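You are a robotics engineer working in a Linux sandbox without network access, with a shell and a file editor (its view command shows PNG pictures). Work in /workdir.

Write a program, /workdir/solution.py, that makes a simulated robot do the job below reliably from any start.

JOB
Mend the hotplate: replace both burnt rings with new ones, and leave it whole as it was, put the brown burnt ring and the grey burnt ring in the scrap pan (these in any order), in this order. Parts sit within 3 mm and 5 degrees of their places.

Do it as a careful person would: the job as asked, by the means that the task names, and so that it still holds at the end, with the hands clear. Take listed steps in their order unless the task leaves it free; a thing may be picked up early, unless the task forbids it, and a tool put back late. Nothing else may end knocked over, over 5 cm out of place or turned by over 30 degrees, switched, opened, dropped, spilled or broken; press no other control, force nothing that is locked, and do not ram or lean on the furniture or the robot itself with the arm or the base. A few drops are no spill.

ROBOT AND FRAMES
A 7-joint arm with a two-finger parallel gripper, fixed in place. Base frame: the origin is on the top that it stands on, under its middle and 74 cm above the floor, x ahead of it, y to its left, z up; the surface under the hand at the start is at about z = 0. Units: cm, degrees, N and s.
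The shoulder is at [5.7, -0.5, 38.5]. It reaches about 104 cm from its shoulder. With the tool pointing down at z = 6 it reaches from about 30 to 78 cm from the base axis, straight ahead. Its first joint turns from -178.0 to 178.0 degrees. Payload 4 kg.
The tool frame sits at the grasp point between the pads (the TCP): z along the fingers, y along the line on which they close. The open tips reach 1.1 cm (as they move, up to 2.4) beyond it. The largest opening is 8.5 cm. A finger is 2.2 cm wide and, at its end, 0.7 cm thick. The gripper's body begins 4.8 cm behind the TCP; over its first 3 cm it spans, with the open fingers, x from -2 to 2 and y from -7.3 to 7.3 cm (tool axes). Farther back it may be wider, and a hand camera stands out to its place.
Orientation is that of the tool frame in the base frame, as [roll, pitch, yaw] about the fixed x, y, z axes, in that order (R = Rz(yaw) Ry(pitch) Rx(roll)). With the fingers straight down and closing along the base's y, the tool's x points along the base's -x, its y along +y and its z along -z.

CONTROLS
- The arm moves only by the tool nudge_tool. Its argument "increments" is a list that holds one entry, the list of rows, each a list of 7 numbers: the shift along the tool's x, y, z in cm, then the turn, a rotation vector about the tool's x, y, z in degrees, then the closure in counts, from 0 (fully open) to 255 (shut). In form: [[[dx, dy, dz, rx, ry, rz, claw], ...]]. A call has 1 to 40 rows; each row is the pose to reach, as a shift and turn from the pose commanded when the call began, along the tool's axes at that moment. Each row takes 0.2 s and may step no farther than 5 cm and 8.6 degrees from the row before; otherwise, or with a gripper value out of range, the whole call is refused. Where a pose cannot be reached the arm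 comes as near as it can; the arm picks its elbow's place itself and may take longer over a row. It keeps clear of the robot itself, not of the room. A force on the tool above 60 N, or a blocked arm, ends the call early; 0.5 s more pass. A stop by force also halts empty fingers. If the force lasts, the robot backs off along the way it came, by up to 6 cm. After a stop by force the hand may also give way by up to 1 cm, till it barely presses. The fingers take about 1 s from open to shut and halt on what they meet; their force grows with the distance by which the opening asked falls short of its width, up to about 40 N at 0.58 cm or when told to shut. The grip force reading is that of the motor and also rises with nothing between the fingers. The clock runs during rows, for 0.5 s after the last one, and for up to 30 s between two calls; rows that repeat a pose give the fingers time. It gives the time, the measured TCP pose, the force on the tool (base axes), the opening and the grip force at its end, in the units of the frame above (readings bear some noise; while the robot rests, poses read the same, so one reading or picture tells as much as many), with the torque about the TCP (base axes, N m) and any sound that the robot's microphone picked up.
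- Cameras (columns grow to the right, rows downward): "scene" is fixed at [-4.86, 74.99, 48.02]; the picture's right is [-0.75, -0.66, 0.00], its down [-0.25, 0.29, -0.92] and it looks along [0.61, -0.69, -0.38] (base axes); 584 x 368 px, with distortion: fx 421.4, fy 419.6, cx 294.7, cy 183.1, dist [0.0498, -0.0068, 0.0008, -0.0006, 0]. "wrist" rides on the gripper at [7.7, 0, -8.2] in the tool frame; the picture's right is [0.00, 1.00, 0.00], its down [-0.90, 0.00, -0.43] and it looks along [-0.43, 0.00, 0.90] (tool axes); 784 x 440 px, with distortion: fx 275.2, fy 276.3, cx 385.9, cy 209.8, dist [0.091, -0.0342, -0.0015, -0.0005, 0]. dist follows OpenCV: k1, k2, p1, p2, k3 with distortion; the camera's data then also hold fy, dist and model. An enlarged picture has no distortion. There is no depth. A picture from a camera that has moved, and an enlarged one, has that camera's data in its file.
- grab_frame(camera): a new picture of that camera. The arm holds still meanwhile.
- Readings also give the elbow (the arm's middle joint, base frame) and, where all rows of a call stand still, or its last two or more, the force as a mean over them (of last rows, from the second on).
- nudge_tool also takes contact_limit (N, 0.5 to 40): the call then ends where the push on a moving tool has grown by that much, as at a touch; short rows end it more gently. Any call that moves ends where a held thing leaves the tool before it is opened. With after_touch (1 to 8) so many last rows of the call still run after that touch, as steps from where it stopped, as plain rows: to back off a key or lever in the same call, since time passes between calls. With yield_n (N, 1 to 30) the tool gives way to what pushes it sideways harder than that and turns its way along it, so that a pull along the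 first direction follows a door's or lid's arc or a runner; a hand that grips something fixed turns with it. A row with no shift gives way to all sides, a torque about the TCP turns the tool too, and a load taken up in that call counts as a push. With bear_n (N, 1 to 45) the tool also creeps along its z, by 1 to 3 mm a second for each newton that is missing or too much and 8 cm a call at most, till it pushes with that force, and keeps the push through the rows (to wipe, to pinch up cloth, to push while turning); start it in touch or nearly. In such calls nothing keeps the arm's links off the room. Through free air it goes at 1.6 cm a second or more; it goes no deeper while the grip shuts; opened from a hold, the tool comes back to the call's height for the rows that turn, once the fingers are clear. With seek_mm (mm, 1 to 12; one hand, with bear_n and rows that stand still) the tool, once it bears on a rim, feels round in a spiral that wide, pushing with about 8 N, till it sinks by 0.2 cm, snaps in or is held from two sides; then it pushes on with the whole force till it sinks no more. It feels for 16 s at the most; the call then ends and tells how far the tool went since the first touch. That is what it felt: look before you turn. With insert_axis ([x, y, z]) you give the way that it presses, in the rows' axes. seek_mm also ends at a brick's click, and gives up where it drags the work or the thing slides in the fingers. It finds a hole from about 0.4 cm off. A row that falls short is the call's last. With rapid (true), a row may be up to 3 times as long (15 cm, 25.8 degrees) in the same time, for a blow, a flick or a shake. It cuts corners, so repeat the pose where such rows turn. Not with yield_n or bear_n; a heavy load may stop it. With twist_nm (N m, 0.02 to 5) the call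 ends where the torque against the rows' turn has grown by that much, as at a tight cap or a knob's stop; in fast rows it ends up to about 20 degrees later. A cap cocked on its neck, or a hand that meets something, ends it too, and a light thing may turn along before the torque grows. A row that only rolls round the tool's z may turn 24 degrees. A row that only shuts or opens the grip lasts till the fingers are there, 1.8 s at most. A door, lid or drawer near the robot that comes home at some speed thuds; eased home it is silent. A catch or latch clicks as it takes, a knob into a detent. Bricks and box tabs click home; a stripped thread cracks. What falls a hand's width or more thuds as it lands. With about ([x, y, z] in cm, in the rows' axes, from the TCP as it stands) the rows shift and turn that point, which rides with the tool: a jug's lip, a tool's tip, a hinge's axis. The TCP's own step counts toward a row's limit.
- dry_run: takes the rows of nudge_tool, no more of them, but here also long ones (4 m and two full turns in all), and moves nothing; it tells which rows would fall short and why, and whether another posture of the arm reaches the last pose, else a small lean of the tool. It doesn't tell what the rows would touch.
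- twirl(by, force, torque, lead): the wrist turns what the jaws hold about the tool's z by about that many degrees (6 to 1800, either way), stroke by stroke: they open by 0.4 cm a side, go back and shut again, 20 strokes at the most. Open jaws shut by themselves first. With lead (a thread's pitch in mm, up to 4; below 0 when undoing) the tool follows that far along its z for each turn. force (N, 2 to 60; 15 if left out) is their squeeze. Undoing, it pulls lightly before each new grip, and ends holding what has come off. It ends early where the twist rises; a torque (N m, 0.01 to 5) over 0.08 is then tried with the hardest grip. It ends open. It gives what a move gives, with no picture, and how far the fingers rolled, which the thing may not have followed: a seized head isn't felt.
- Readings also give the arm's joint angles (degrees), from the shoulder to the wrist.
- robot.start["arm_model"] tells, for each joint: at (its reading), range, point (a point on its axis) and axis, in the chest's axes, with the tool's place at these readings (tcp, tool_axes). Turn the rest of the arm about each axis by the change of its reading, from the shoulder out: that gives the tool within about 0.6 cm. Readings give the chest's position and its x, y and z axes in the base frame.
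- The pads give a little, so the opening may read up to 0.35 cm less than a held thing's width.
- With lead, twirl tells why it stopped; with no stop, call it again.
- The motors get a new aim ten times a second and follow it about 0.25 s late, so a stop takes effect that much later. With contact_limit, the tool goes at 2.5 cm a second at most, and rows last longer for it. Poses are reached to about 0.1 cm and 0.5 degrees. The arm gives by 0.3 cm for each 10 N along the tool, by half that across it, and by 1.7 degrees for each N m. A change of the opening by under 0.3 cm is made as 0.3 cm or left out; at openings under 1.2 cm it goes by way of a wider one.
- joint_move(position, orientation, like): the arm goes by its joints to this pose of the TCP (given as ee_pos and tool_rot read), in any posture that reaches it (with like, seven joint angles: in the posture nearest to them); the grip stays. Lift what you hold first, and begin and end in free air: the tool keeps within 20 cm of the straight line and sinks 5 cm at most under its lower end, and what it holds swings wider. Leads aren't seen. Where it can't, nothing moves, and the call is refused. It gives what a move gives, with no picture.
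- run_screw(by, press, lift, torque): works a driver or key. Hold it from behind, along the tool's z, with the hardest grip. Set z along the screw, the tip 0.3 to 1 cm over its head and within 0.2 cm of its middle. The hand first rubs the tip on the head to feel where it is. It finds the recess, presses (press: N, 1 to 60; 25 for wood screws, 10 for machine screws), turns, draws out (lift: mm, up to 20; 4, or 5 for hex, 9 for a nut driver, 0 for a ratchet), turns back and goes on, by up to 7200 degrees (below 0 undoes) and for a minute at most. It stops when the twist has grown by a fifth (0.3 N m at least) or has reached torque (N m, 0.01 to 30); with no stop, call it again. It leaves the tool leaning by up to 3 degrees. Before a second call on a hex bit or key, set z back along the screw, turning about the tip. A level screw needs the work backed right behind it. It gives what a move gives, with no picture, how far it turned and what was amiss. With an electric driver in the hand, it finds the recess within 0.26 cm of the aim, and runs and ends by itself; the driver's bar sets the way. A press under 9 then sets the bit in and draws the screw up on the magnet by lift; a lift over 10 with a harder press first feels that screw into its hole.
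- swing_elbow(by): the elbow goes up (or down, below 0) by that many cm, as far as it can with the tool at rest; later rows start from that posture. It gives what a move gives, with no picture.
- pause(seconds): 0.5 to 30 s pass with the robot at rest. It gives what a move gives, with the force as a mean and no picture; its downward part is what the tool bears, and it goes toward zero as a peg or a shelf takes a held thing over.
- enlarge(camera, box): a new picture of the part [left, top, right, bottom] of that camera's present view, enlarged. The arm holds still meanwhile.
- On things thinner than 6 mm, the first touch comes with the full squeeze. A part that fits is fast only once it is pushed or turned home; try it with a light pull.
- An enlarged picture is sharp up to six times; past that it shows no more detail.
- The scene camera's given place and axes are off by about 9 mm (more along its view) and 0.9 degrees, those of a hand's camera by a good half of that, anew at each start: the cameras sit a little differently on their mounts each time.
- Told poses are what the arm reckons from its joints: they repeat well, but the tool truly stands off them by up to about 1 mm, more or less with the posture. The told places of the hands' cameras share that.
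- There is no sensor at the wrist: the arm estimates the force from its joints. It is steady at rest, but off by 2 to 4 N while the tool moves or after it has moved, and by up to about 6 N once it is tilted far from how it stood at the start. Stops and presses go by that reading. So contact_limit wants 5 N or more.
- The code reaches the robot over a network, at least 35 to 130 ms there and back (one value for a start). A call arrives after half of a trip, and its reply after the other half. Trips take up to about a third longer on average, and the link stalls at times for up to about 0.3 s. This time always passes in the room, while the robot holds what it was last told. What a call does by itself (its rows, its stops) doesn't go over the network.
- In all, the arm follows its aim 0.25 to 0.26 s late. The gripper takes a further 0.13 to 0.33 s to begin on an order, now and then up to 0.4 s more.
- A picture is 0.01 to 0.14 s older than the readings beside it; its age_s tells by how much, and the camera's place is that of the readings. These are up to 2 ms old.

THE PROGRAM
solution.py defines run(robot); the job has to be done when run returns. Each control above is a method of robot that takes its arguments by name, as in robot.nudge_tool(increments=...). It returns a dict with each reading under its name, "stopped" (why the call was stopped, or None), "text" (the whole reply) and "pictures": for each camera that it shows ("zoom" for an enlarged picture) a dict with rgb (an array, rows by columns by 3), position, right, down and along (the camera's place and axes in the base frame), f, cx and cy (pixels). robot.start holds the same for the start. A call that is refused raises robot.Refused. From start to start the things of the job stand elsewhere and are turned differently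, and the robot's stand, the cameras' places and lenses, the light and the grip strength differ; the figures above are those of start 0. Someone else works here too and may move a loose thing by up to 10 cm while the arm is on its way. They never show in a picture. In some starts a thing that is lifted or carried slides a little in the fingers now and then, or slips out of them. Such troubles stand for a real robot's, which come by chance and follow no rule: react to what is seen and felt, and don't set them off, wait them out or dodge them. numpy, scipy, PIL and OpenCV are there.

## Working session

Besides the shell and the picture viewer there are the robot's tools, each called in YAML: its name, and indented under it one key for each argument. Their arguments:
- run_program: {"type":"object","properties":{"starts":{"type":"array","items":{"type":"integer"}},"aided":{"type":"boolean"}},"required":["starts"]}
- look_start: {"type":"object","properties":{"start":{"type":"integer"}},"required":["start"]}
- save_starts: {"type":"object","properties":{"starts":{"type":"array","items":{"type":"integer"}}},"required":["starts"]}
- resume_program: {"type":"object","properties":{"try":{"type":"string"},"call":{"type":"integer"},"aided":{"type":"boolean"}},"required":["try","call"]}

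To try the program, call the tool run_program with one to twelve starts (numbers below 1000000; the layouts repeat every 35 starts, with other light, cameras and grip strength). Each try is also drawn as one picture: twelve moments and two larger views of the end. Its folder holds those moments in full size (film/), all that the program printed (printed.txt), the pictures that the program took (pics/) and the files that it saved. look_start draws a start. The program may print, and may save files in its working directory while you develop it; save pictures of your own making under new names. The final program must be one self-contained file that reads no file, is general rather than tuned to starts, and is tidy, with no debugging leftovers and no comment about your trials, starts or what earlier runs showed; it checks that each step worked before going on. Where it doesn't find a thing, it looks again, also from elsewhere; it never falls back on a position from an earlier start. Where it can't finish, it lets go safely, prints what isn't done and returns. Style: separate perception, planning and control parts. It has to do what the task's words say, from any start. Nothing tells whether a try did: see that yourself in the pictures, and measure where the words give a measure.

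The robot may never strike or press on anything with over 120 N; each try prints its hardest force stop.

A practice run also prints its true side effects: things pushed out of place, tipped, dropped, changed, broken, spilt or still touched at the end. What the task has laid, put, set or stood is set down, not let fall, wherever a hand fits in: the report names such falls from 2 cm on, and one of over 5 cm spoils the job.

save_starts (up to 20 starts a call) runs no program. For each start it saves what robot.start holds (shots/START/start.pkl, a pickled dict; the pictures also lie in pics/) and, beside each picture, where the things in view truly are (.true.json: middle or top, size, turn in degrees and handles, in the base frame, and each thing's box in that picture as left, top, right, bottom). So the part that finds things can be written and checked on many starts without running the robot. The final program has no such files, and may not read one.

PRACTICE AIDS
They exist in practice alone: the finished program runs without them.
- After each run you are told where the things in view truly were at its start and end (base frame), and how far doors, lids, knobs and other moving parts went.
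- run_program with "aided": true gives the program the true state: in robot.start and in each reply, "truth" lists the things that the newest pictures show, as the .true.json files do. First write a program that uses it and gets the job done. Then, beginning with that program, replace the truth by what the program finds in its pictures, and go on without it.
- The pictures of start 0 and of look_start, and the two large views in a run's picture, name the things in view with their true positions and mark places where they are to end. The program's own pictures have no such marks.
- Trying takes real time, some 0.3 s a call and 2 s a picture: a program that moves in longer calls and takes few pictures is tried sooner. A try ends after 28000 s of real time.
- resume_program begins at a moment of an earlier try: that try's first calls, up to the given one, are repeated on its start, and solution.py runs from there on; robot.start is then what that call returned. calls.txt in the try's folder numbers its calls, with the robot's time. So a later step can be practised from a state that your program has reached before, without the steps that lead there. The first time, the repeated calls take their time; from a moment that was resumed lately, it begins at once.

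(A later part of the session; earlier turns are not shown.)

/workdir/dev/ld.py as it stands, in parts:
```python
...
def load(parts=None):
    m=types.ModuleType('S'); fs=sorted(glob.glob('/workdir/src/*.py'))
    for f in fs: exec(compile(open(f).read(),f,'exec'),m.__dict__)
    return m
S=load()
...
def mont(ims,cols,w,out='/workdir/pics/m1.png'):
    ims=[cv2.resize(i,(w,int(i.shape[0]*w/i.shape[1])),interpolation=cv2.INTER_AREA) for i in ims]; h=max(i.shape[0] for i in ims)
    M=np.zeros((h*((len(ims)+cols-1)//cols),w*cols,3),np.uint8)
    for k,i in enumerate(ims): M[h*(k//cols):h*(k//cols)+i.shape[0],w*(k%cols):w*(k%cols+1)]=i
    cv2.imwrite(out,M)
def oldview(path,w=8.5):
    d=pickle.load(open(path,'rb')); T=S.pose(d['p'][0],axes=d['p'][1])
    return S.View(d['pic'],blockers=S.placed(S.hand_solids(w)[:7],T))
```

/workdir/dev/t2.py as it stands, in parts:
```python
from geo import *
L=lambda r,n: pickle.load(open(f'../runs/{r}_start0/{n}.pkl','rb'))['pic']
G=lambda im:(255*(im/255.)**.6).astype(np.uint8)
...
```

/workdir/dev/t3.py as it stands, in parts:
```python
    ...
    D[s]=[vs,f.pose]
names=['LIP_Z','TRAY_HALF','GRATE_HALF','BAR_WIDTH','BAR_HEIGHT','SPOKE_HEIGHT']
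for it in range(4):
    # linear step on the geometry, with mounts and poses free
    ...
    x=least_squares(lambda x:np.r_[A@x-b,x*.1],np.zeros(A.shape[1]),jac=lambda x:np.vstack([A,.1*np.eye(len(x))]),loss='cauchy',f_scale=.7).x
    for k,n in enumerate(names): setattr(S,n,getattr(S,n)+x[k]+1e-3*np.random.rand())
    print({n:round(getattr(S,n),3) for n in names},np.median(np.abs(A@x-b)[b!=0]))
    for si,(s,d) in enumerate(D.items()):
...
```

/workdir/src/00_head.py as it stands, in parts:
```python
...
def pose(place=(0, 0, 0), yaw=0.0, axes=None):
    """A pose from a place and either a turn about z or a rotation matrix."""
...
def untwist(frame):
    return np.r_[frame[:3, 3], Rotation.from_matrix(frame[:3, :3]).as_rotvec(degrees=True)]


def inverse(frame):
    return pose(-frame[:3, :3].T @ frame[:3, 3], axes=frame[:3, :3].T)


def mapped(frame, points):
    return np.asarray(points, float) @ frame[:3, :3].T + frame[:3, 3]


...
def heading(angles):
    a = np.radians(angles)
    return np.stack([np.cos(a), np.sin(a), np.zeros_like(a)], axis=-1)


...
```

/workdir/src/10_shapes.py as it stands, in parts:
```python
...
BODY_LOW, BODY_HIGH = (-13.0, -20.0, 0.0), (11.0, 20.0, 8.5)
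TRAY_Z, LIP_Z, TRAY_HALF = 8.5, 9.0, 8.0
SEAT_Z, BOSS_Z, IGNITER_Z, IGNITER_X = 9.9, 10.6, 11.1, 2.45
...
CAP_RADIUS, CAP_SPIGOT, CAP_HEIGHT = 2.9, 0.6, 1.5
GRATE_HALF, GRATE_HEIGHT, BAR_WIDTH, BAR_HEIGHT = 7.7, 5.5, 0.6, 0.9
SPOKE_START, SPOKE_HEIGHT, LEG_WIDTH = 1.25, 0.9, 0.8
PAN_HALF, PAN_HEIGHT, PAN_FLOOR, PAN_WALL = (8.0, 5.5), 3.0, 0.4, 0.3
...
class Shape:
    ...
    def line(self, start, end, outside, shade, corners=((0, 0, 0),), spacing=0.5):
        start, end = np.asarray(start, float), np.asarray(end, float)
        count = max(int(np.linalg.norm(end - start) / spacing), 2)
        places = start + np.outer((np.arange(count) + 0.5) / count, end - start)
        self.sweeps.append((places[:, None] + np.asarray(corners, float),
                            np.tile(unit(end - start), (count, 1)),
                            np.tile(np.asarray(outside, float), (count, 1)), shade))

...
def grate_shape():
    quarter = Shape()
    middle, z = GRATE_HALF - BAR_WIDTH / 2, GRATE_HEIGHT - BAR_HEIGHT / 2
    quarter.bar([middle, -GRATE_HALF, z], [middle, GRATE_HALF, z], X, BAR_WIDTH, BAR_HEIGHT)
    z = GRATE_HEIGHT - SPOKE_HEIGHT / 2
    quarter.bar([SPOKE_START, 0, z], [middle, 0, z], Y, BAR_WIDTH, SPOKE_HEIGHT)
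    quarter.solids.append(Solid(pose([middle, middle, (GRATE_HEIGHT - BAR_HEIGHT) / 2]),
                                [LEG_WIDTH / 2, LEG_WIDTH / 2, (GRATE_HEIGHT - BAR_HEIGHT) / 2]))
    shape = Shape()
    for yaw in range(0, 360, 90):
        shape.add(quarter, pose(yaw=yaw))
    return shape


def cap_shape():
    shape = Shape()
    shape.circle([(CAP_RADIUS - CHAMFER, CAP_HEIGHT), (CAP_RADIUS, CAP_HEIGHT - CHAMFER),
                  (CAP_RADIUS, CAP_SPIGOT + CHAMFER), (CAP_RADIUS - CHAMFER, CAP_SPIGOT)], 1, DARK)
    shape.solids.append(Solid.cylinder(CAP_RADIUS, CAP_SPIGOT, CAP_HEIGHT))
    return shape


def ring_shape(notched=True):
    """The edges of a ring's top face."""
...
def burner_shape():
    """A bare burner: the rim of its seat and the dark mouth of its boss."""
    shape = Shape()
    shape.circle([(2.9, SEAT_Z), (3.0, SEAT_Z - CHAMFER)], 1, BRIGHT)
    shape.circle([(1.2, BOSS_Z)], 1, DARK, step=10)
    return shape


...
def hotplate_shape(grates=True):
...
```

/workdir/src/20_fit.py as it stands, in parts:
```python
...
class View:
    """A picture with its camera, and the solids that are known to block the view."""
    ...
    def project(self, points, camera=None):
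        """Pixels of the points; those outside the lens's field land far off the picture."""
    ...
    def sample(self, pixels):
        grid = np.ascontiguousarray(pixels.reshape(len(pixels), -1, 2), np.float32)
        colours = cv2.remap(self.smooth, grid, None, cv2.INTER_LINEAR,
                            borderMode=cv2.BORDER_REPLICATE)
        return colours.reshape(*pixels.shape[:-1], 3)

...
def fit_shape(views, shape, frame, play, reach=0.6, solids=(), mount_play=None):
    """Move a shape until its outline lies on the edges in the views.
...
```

View /workdir/pics/m1.png

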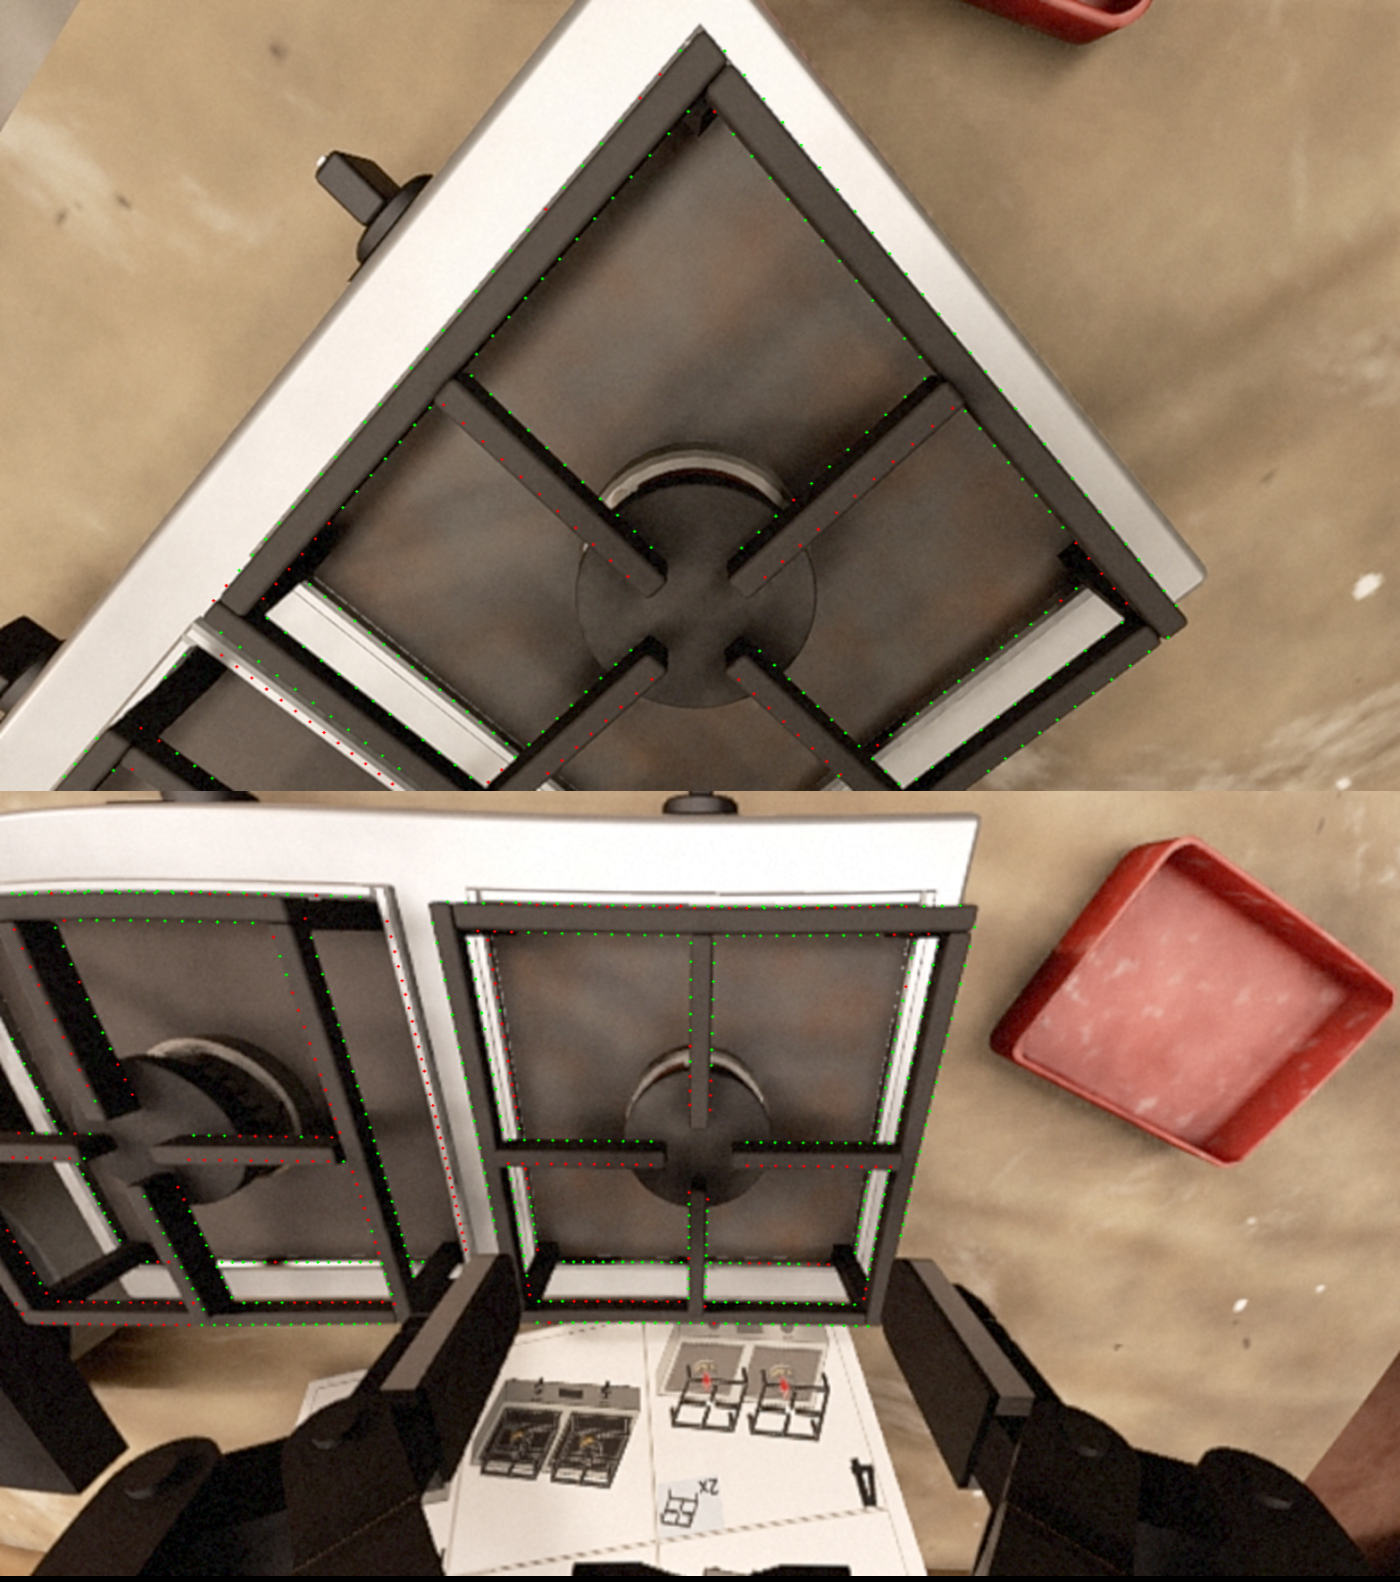

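```bash
cd /workdir/dev; python3 - <<'E'
import re
p='../src/10_shapes.py'; s=open(p).read()
s=s.replace("GRATE_HALF, GRATE_HEIGHT, BAR_WIDTH, BAR_HEIGHT = 7.7, 5.5, 0.6, 0.9\nSPOKE_START, SPOKE_HEIGHT, LEG_WIDTH = 1.25, 0.9, 0.8",
"GRATE_HALF, GRATE_HEIGHT, FRAME_TOP, BAR_WIDTH, BAR_HEIGHT = 8.0, 5.5, 5.0, 0.8, 0.8\nSPOKE_START, SPOKE_WIDTH, SPOKE_HEIGHT, LEG_WIDTH = 1.25, 0.7, 1.1, 0.8")
s=s.replace("middle, z = GRATE_HALF - BAR_WIDTH / 2, GRATE_HEIGHT - BAR_HEIGHT / 2","middle, z = GRATE_HALF - BAR_WIDTH / 2, FRAME_TOP - BAR_HEIGHT / 2")
s=s.replace("Y, BAR_WIDTH, SPOKE_HEIGHT)","Y, SPOKE_WIDTH, SPOKE_HEIGHT)").replace("(GRATE_HEIGHT - BAR_HEIGHT) / 2","(FRAME_TOP - BAR_HEIGHT) / 2")
s=s.replace("8.5, 9.0, 8.0","8.5, 9.0, 8.2")
s=s.replace("count = max(int(np.linalg.norm(end - start) / spacing), 2)","count = max(int(np.linalg.norm(end - start) / spacing + 0.37), 2)")
open(p,'w').write(s)
E
sed -i "s/'SPOKE_HEIGHT'\]/'SPOKE_HEIGHT','SPOKE_WIDTH','FRAME_TOP']/; s/range(4):/range(5):/; s/round(getattr(S,n),3)/round(float(getattr(S,n)),3)/; s/+1e-3\*np.random.rand()//" t3.py; python3 t3.py | tail -8
```

```text
{'LIP_Z': 9.144, 'TRAY_HALF': 8.212, 'GRATE_HALF': 8.007, 'BAR_WIDTH': 0.711, 'BAR_HEIGHT': 0.75, 'SPOKE_HEIGHT': 1.176, 'SPOKE_WIDTH': 0.71, 'FRAME_TOP': 5.082} 0.37753052108199503
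   0 [ 0.04  -0.033  0.    -0.    -0.     0.022] [-0.314  0.046 -0.601  0.37   0.294 -0.293]
   13 [-0.036 -0.038  0.     0.     0.     0.084] [-0.21   0.089 -1.142 -0.052  0.218  0.082]
   18 [ 0.001  0.029 -0.    -0.     0.     0.006] [-0.244  0.182  0.033 -0.152 -0.242 -0.449]
{'LIP_Z': 9.141, 'TRAY_HALF': 8.213, 'GRATE_HALF': 8.008, 'BAR_WIDTH': 0.713, 'BAR_HEIGHT': 0.739, 'SPOKE_HEIGHT': 1.181, 'SPOKE_WIDTH': 0.709, 'FRAME_TOP': 5.073} 0.3764297289909321
   0 [ 0.04  -0.033  0.    -0.    -0.     0.022] [-0.315  0.046 -0.598  0.373  0.296 -0.294]
   13 [-0.03  -0.046  0.     0.     0.     0.063] [-0.243  0.139 -1.191  0.087  0.299  0.148]
   18 [ 0.001  0.029 -0.    -0.     0.     0.006] [-0.245  0.18   0.036 -0.152 -0.241 -0.45 ]
```

View /workdir/pics/m1.png

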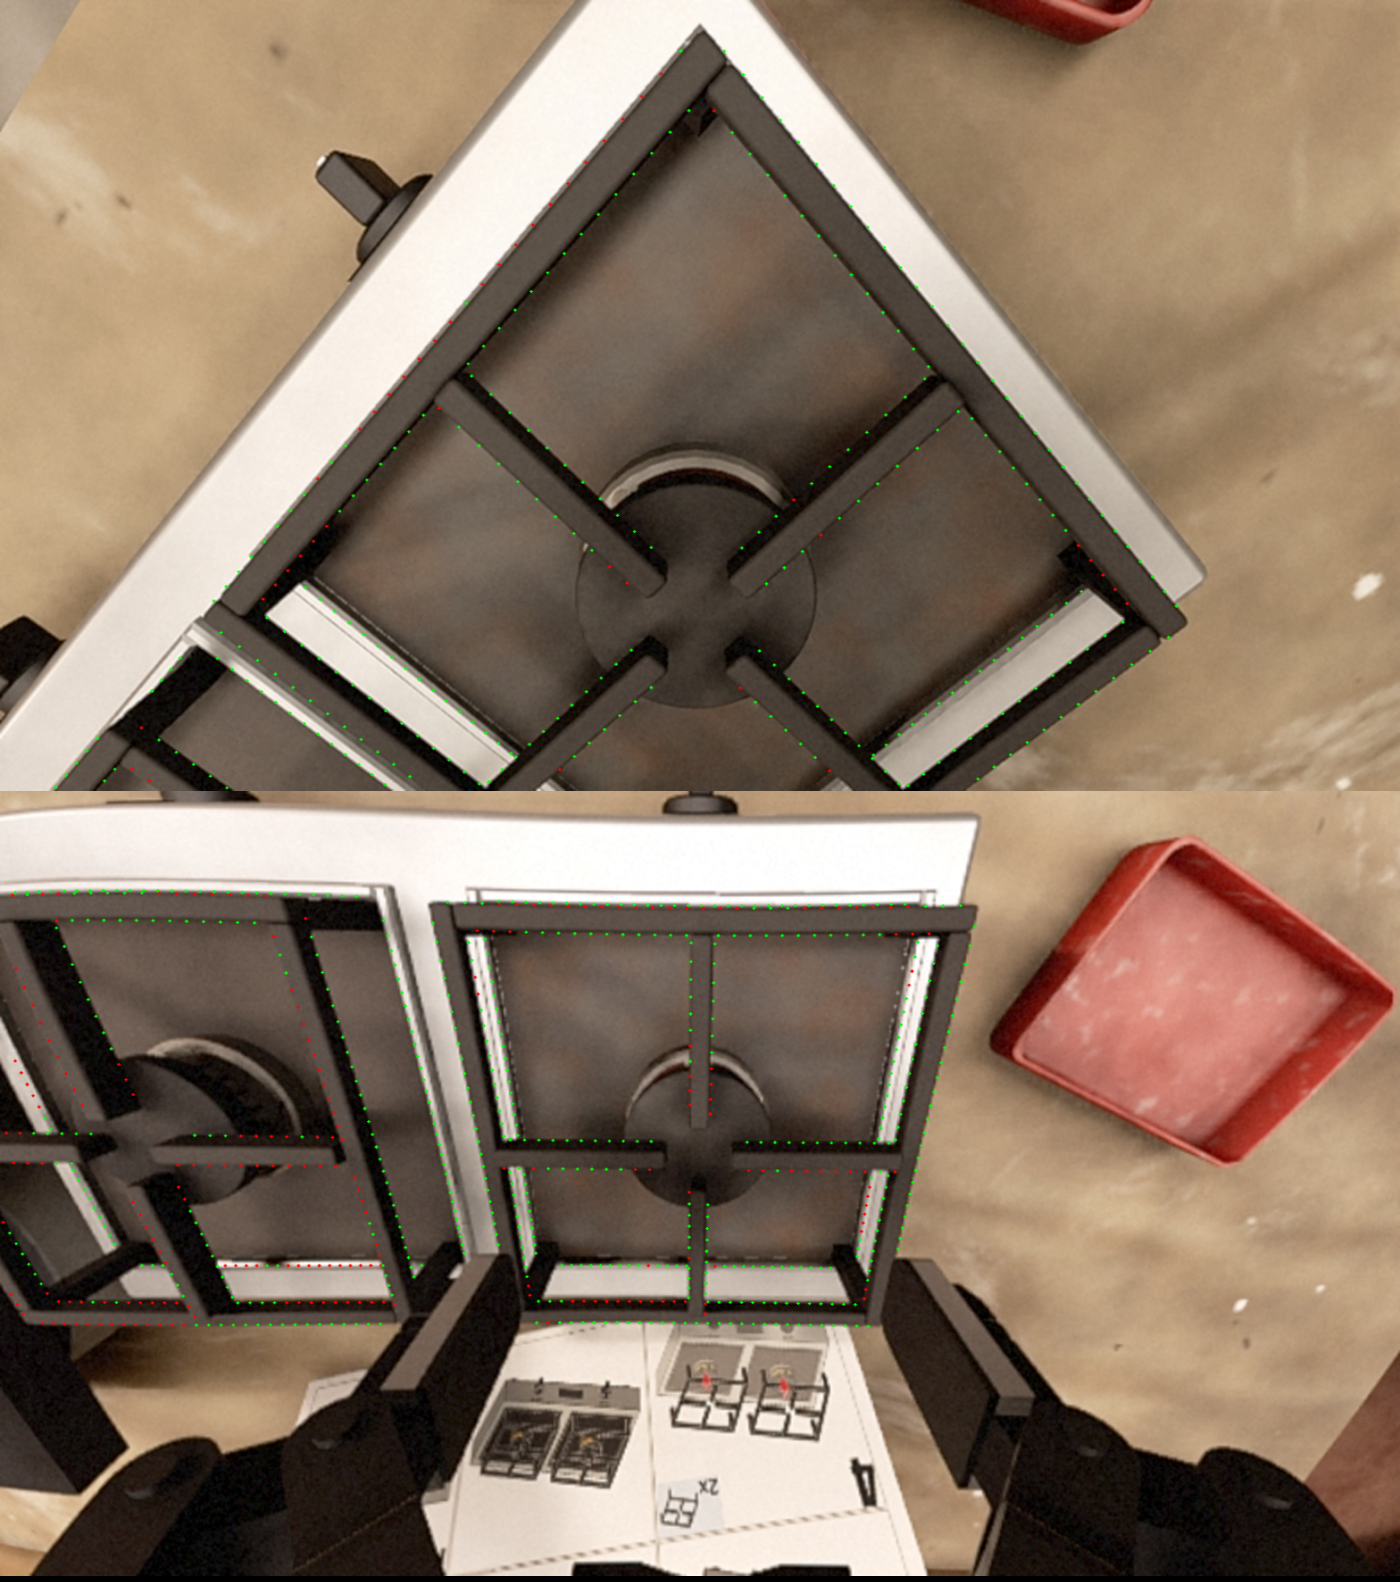

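```bash
cd /workdir/dev; cat > t4.py <<'E'
from ld import *
from scipy.optimize import least_squares
np.set_printoptions(suppress=True,linewidth=150)
HP={0:S.pose([50,7,0],90),13:S.pose([47.376,-23.335,0],45),18:S.pose([40,12,0],90)}
S.LIP_Z,S.BAR_WIDTH,S.BAR_HEIGHT,S.SPOKE_HEIGHT,S.FRAME_TOP=9.14,.72,.76,1.18,5.08
M=pickle.load(open('mounts.pkl','rb'))
for s in HP:
  for i in (1,2,5):
    k=oldview(f'../runs/007_start{s}/k{i}.pkl'); z=oldview(f'../runs/007_start{s}/z{i}.pkl')
    h,w=z.rgb.shape[:2]; u,v=np.meshgrid(np.arange(w),np.arange(h))
    P=S.mapped(z.camera,np.stack([(u-z.middle[0])/z.focal[0],(v-z.middle[1])/z.focal[1],np.ones_like(u)],-1)*30)
    wk=k.sample(k.project(P)).mean(2); wz=cv2.GaussianBlur(z.smooth.mean(2),(0,0),1.2)
    W=np.eye(2,3,dtype=np.float32); cv2.findTransformECC(wz,wk,W,cv2.MOTION_AFFINE)
    print(s,i,k.focal,k.middle,z.focal,z.middle,'shift',(W@[w/2,h/2,1]-[w/2,h/2]).round(2),'scale',(np.diag(W)-1).round(4))
  print(k.dist)
  for i in range(7):
    out=[]
    for n in 'kz':
        k=oldview(f'../runs/007_start{s}/{n}{i}.pkl'); k.mount=M[s]
        f=S.fit_shape([k],S.hotplate_shape(),HP[s],[1,1,1,0,0,1],.4)
        out.append(str(S.untwist(S.inverse(HP[s])@f.pose)[[0,1,2,5]].round(2))+' %.2f'%f.support)
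    print('   ',*out)
E
python3 t4.py
```

```text
0 1 [275.2 276.3] [385.9 209.8] [507.1 507.1] [384.5 369.5] shift [-0.94 -0.45] scale [-0.0013  0.0007]
0 2 [275.2 276.3] [385.9 209.8] [507.1 507.1] [384.5 369.5] shift [-0.69 -0.46] scale [-0.0001  0.0011]
0 5 [275.2 276.3] [385.9 209.8] [507.1 507.1] [384.5 369.5] shift [-1.03 -0.68] scale [0.0007 0.002 ]
[ 0.091  -0.0342 -0.0015 -0.0005  0.    ]
    [ 0.03 -0.01 -0.01  0.01] 0.78 [ 0.04 -0.05  0.02  0.04] 0.87
    [ 0.12 -0.04 -0.05  0.04] 0.83 [ 0.05 -0.03 -0.    0.02] 0.83
    [ 0.05 -0.02  0.03  0.04] 0.81 [ 0.04 -0.03  0.05  0.03] 0.85
    [-0.   -0.01 -0.06  0.07] 0.81 [ 0.07 -0.02  0.    0.06] 0.84
    [ 0.01  0.   -0.01 -0.  ] 0.85 [ 0.05 -0.04  0.    0.04] 0.89
    [ 0.05 -0.02  0.    0.09] 0.77 [ 0.05 -0.05  0.02  0.03] 0.88
    [ 0.05 -0.06  0.02  0.06] 0.75 [ 0.04 -0.05  0.05 -0.01] 0.92
13 1 [275.2 276.3] [385.9 209.8] [507.1 507.1] [384.5 369.5] shift [-0.83 -0.56] scale [-0.0007  0.0018]
13 2 [275.2 276.3] [385.9 209.8] [507.1 507.1] [384.5 369.5] shift [-1.01 -0.37] scale [-0.0002  0.0004]
13 5 [275.2 276.3] [385.9 209.8] [507.1 507.1] [384.5 369.5] shift [-1.09 -0.95] scale [0.0011 0.0022]
[ 0.091  -0.0342 -0.0015 -0.0005  0.    ]
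    [-0.01  0.07  0.    0.09] 0.77 [-0.03 -0.05  0.02  0.07] 0.88
    [ 0.   -0.05 -0.03  0.06] 0.78 [-0.05 -0.03 -0.    0.02] 0.80
    [-0.02 -0.05  0.02  0.11] 0.82 [-0.06 -0.07  0.05  0.11] 0.91
    [-0.06 -0.03 -0.09  0.11] 0.79 [-0.03 -0.06 -0.06  0.08] 0.76
    [-0.04 -0.05  0.02  0.05] 0.82 [ 0.   -0.1   0.05  0.11] 0.88
    [-0.01 -0.02 -0.02  0.12] 0.74 [-0.02 -0.06  0.01  0.09] 0.82
    [-0.02 -0.06  0.    0.09] 0.71 [-0.03 -0.06  0.04  0.05] 0.86
18 1 [275.2 276.3] [385.9 209.8] [507.1 507.1] [384.5 369.5] shift [-0.92 -0.33] scale [-0.0013  0.0009]
18 2 [275.2 276.3] [385.9 209.8] [507.1 507.1] [384.5 369.5] shift [-0.97 -0.45] scale [0.0001 0.0003]
18 5 [275.2 276.3] [385.9 209.8] [507.1 507.1] [384.5 369.5] shift [-0.98 -0.49] scale [0.0004 0.0025]
[ 0.091  -0.0342 -0.0015 -0.0005  0.    ]
    [ 0.01  0.05 -0.01  0.05] 0.76 [-0.01  0.02  0.03  0.03] 0.84
    [ 0.07  0.02 -0.04  0.09] 0.80 [ 0.01  0.03 -0.01  0.03] 0.83
    [0.01 0.05 0.01 0.  ] 0.79 [-0.    0.03  0.04 -0.01] 0.88
    [-0.05  0.05 -0.04  0.06] 0.86 [0.02 0.02 0.01 0.05] 0.86
    [-0.02  0.05  0.    0.  ] 0.83 [0.02 0.03 0.03 0.05] 0.89
    [ 0.03  0.05 -0.01  0.  ] 0.76 [ 0.02  0.02  0.02 -0.  ] 0.86
    [0.01 0.01 0.01 0.  ] 0.76 [-0.02  0.01  0.06  0.01] 0.91
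```

```bash
cd /workdir/dev; df -h /workdir | tail -1; sed -i 's/= 8.0, 5.5, 5.0, 0.8, 0.8/= 8.0, 5.5, 5.1, 0.72, 0.8/; s/= 1.25, 0.7, 1.1, 0.8/= 1.25, 0.7, 1.2, 0.8/; s/= 8.5, 9.0, 8.2/= 8.5, 9.12, 8.2/' ../src/10_shapes.py
cat > t5.py <<'E'
from ld import *
np.set_printoptions(suppress=True,linewidth=150)
M=pickle.load(open('mounts.pkl','rb'))[0]
def V(r,n,w=8.5):
    v=oldview(f'../runs/{r}_start0/{n}.pkl',w); v.mount=M; return v
def orth(v,O,U,W,ur,vr,s,grid):
    us=np.arange(*ur,1/s); vs=np.arange(*vr,1/s); uu,vv=np.meshgrid(us,vs)
    P=np.array(O)+uu[...,None]*np.array(U)+vv[...,None]*np.array(W)
    q=v.project(P).astype(np.float32); im=cv2.remap(v.rgb,q,None,cv2.INTER_CUBIC).clip(0,255)[...,::-1]
    im=np.ascontiguousarray((255*(im/255)**.65).astype(np.uint8)); ov=im.copy()
    for u in np.arange(ur[0],ur[1],grid):
        x=int(round((u-ur[0])*s)); cv2.line(ov,(x,0),(x,9999),(0,255,0),1); cv2.putText(im,'%g'%u,(x+1,10),0,.35,(0,255,255))
    for u in np.arange(vr[0],vr[1],grid):
        y=int(round((u-vr[0])*s)); cv2.line(ov,(0,y),(9999,y),(0,255,0),1); cv2.putText(im,'%g'%u,(1,y-1),0,.35,(0,255,255))
    return cv2.addWeighted(im,.82,ov,.18,0)
B=S.pose([40,7,0],90)
for n in('d0z','d1z','d2z'):
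    f=S.fit_shape([V('005',n)],S.burner_shape(),B,[.3,.3,0,0,0,0],.3); print(n,S.untwist(S.inverse(B)@f.pose).round(3),f.support)
f=S.fit_shape([V('005',n) for n in('d0z','d1z','d2z')],S.burner_shape(),B,[.3,.3,.3,0,0,0],.3); print(S.untwist(S.inverse(B)@f.pose).round(3),f.support)
for r,n,sh,P in(('005','c0z',S.ring_shape(),S.pose([40,7,9.9],90)),('004','r1z',S.ring_shape(),S.pose([26.1,27.1,0],-39)),('005','b0z',S.cap_shape(),S.pose([40,7,10.9],90))):
    for play in([.3,.3,0,0,0,5],[.3,.3,.5,0,0,5],[.3,.3,.5,5,5,5]):
        f=S.fit_shape([V(r,n)],sh,P,play,.3); print(n,S.untwist(S.inverse(P)@f.pose).round(3),f.support)
h=S.heading(-39.)
ims=[orth(V('004','r1z'),[26.1,27.1,1.6],np.cross(S.Z,h),h,(-3.5,3.5),(-3.5,3.5),76,.5),
orth(V('005','d0z'),[40,7,9.9],S.X,-S.Y,(-3.5,3.5),(-3.5,3.5),76,.5),
orth(V('005','b0z'),[40,7,12.4],S.X,-S.Y,(-3.5,3.5),(-3.5,3.5),76,.5),
orth(V('007','o1'),[50,7,0],S.X,-S.Y,(-70,70),(-50,50),3.8,10),
orth(V('007','k2'),[82.2,16.2,3],S.heading(28.),-S.heading(118.),(-10,10),(-10,10),26.6,1)]
d=pickle.load(open('../shots/0/start.pkl','rb')); ims.append(orth(S.View(d['pictures']['scene']),[50,-45,0],-S.X,-S.Z,(-70,70),(-70,20),3.8,10))
mont(ims,3,532)
E
python3 t5.py
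```

```text
/dev/vda        252G  1.7G   80G   3% /
d0z [-0.022 -0.055  0.     0.     0.     0.   ] 1.0
d1z [ 0.061 -0.102  0.     0.     0.     0.   ] 0.9814814814814815
d2z [-0.113 -0.071  0.     0.     0.     0.   ] 0.8518518518518519
[ 0.015 -0.064  0.057  0.     0.     0.   ] 0.8271604938271605
c0z [-0.03  -0.009  0.     0.     0.     0.576] 0.7794117647058824
c0z [ 0.359  0.021  0.637  0.     0.    -0.147] 0.9926470588235294
c0z [ 0.401  0.033  0.687  0.592 -0.745 -0.11 ] 0.9926470588235294
r1z [-0.013  0.113  0.     0.     0.    -1.265] 0.8308823529411765
r1z [-0.287 -0.136  0.544  0.     0.     0.184] 0.9852941176470589
r1z [-0.172 -0.091  0.392 -2.503 -3.37  -2.607] 0.9117647058823529
b0z [ 0.007 -0.068  0.     0.     0.     0.028] 0.9722222222222222
b0z [ 0.036 -0.068  0.063  0.     0.     0.001] 0.9722222222222222
b0z [ 0.02  -0.067  0.038  0.125  0.548 -0.002] 0.9722222222222222
```

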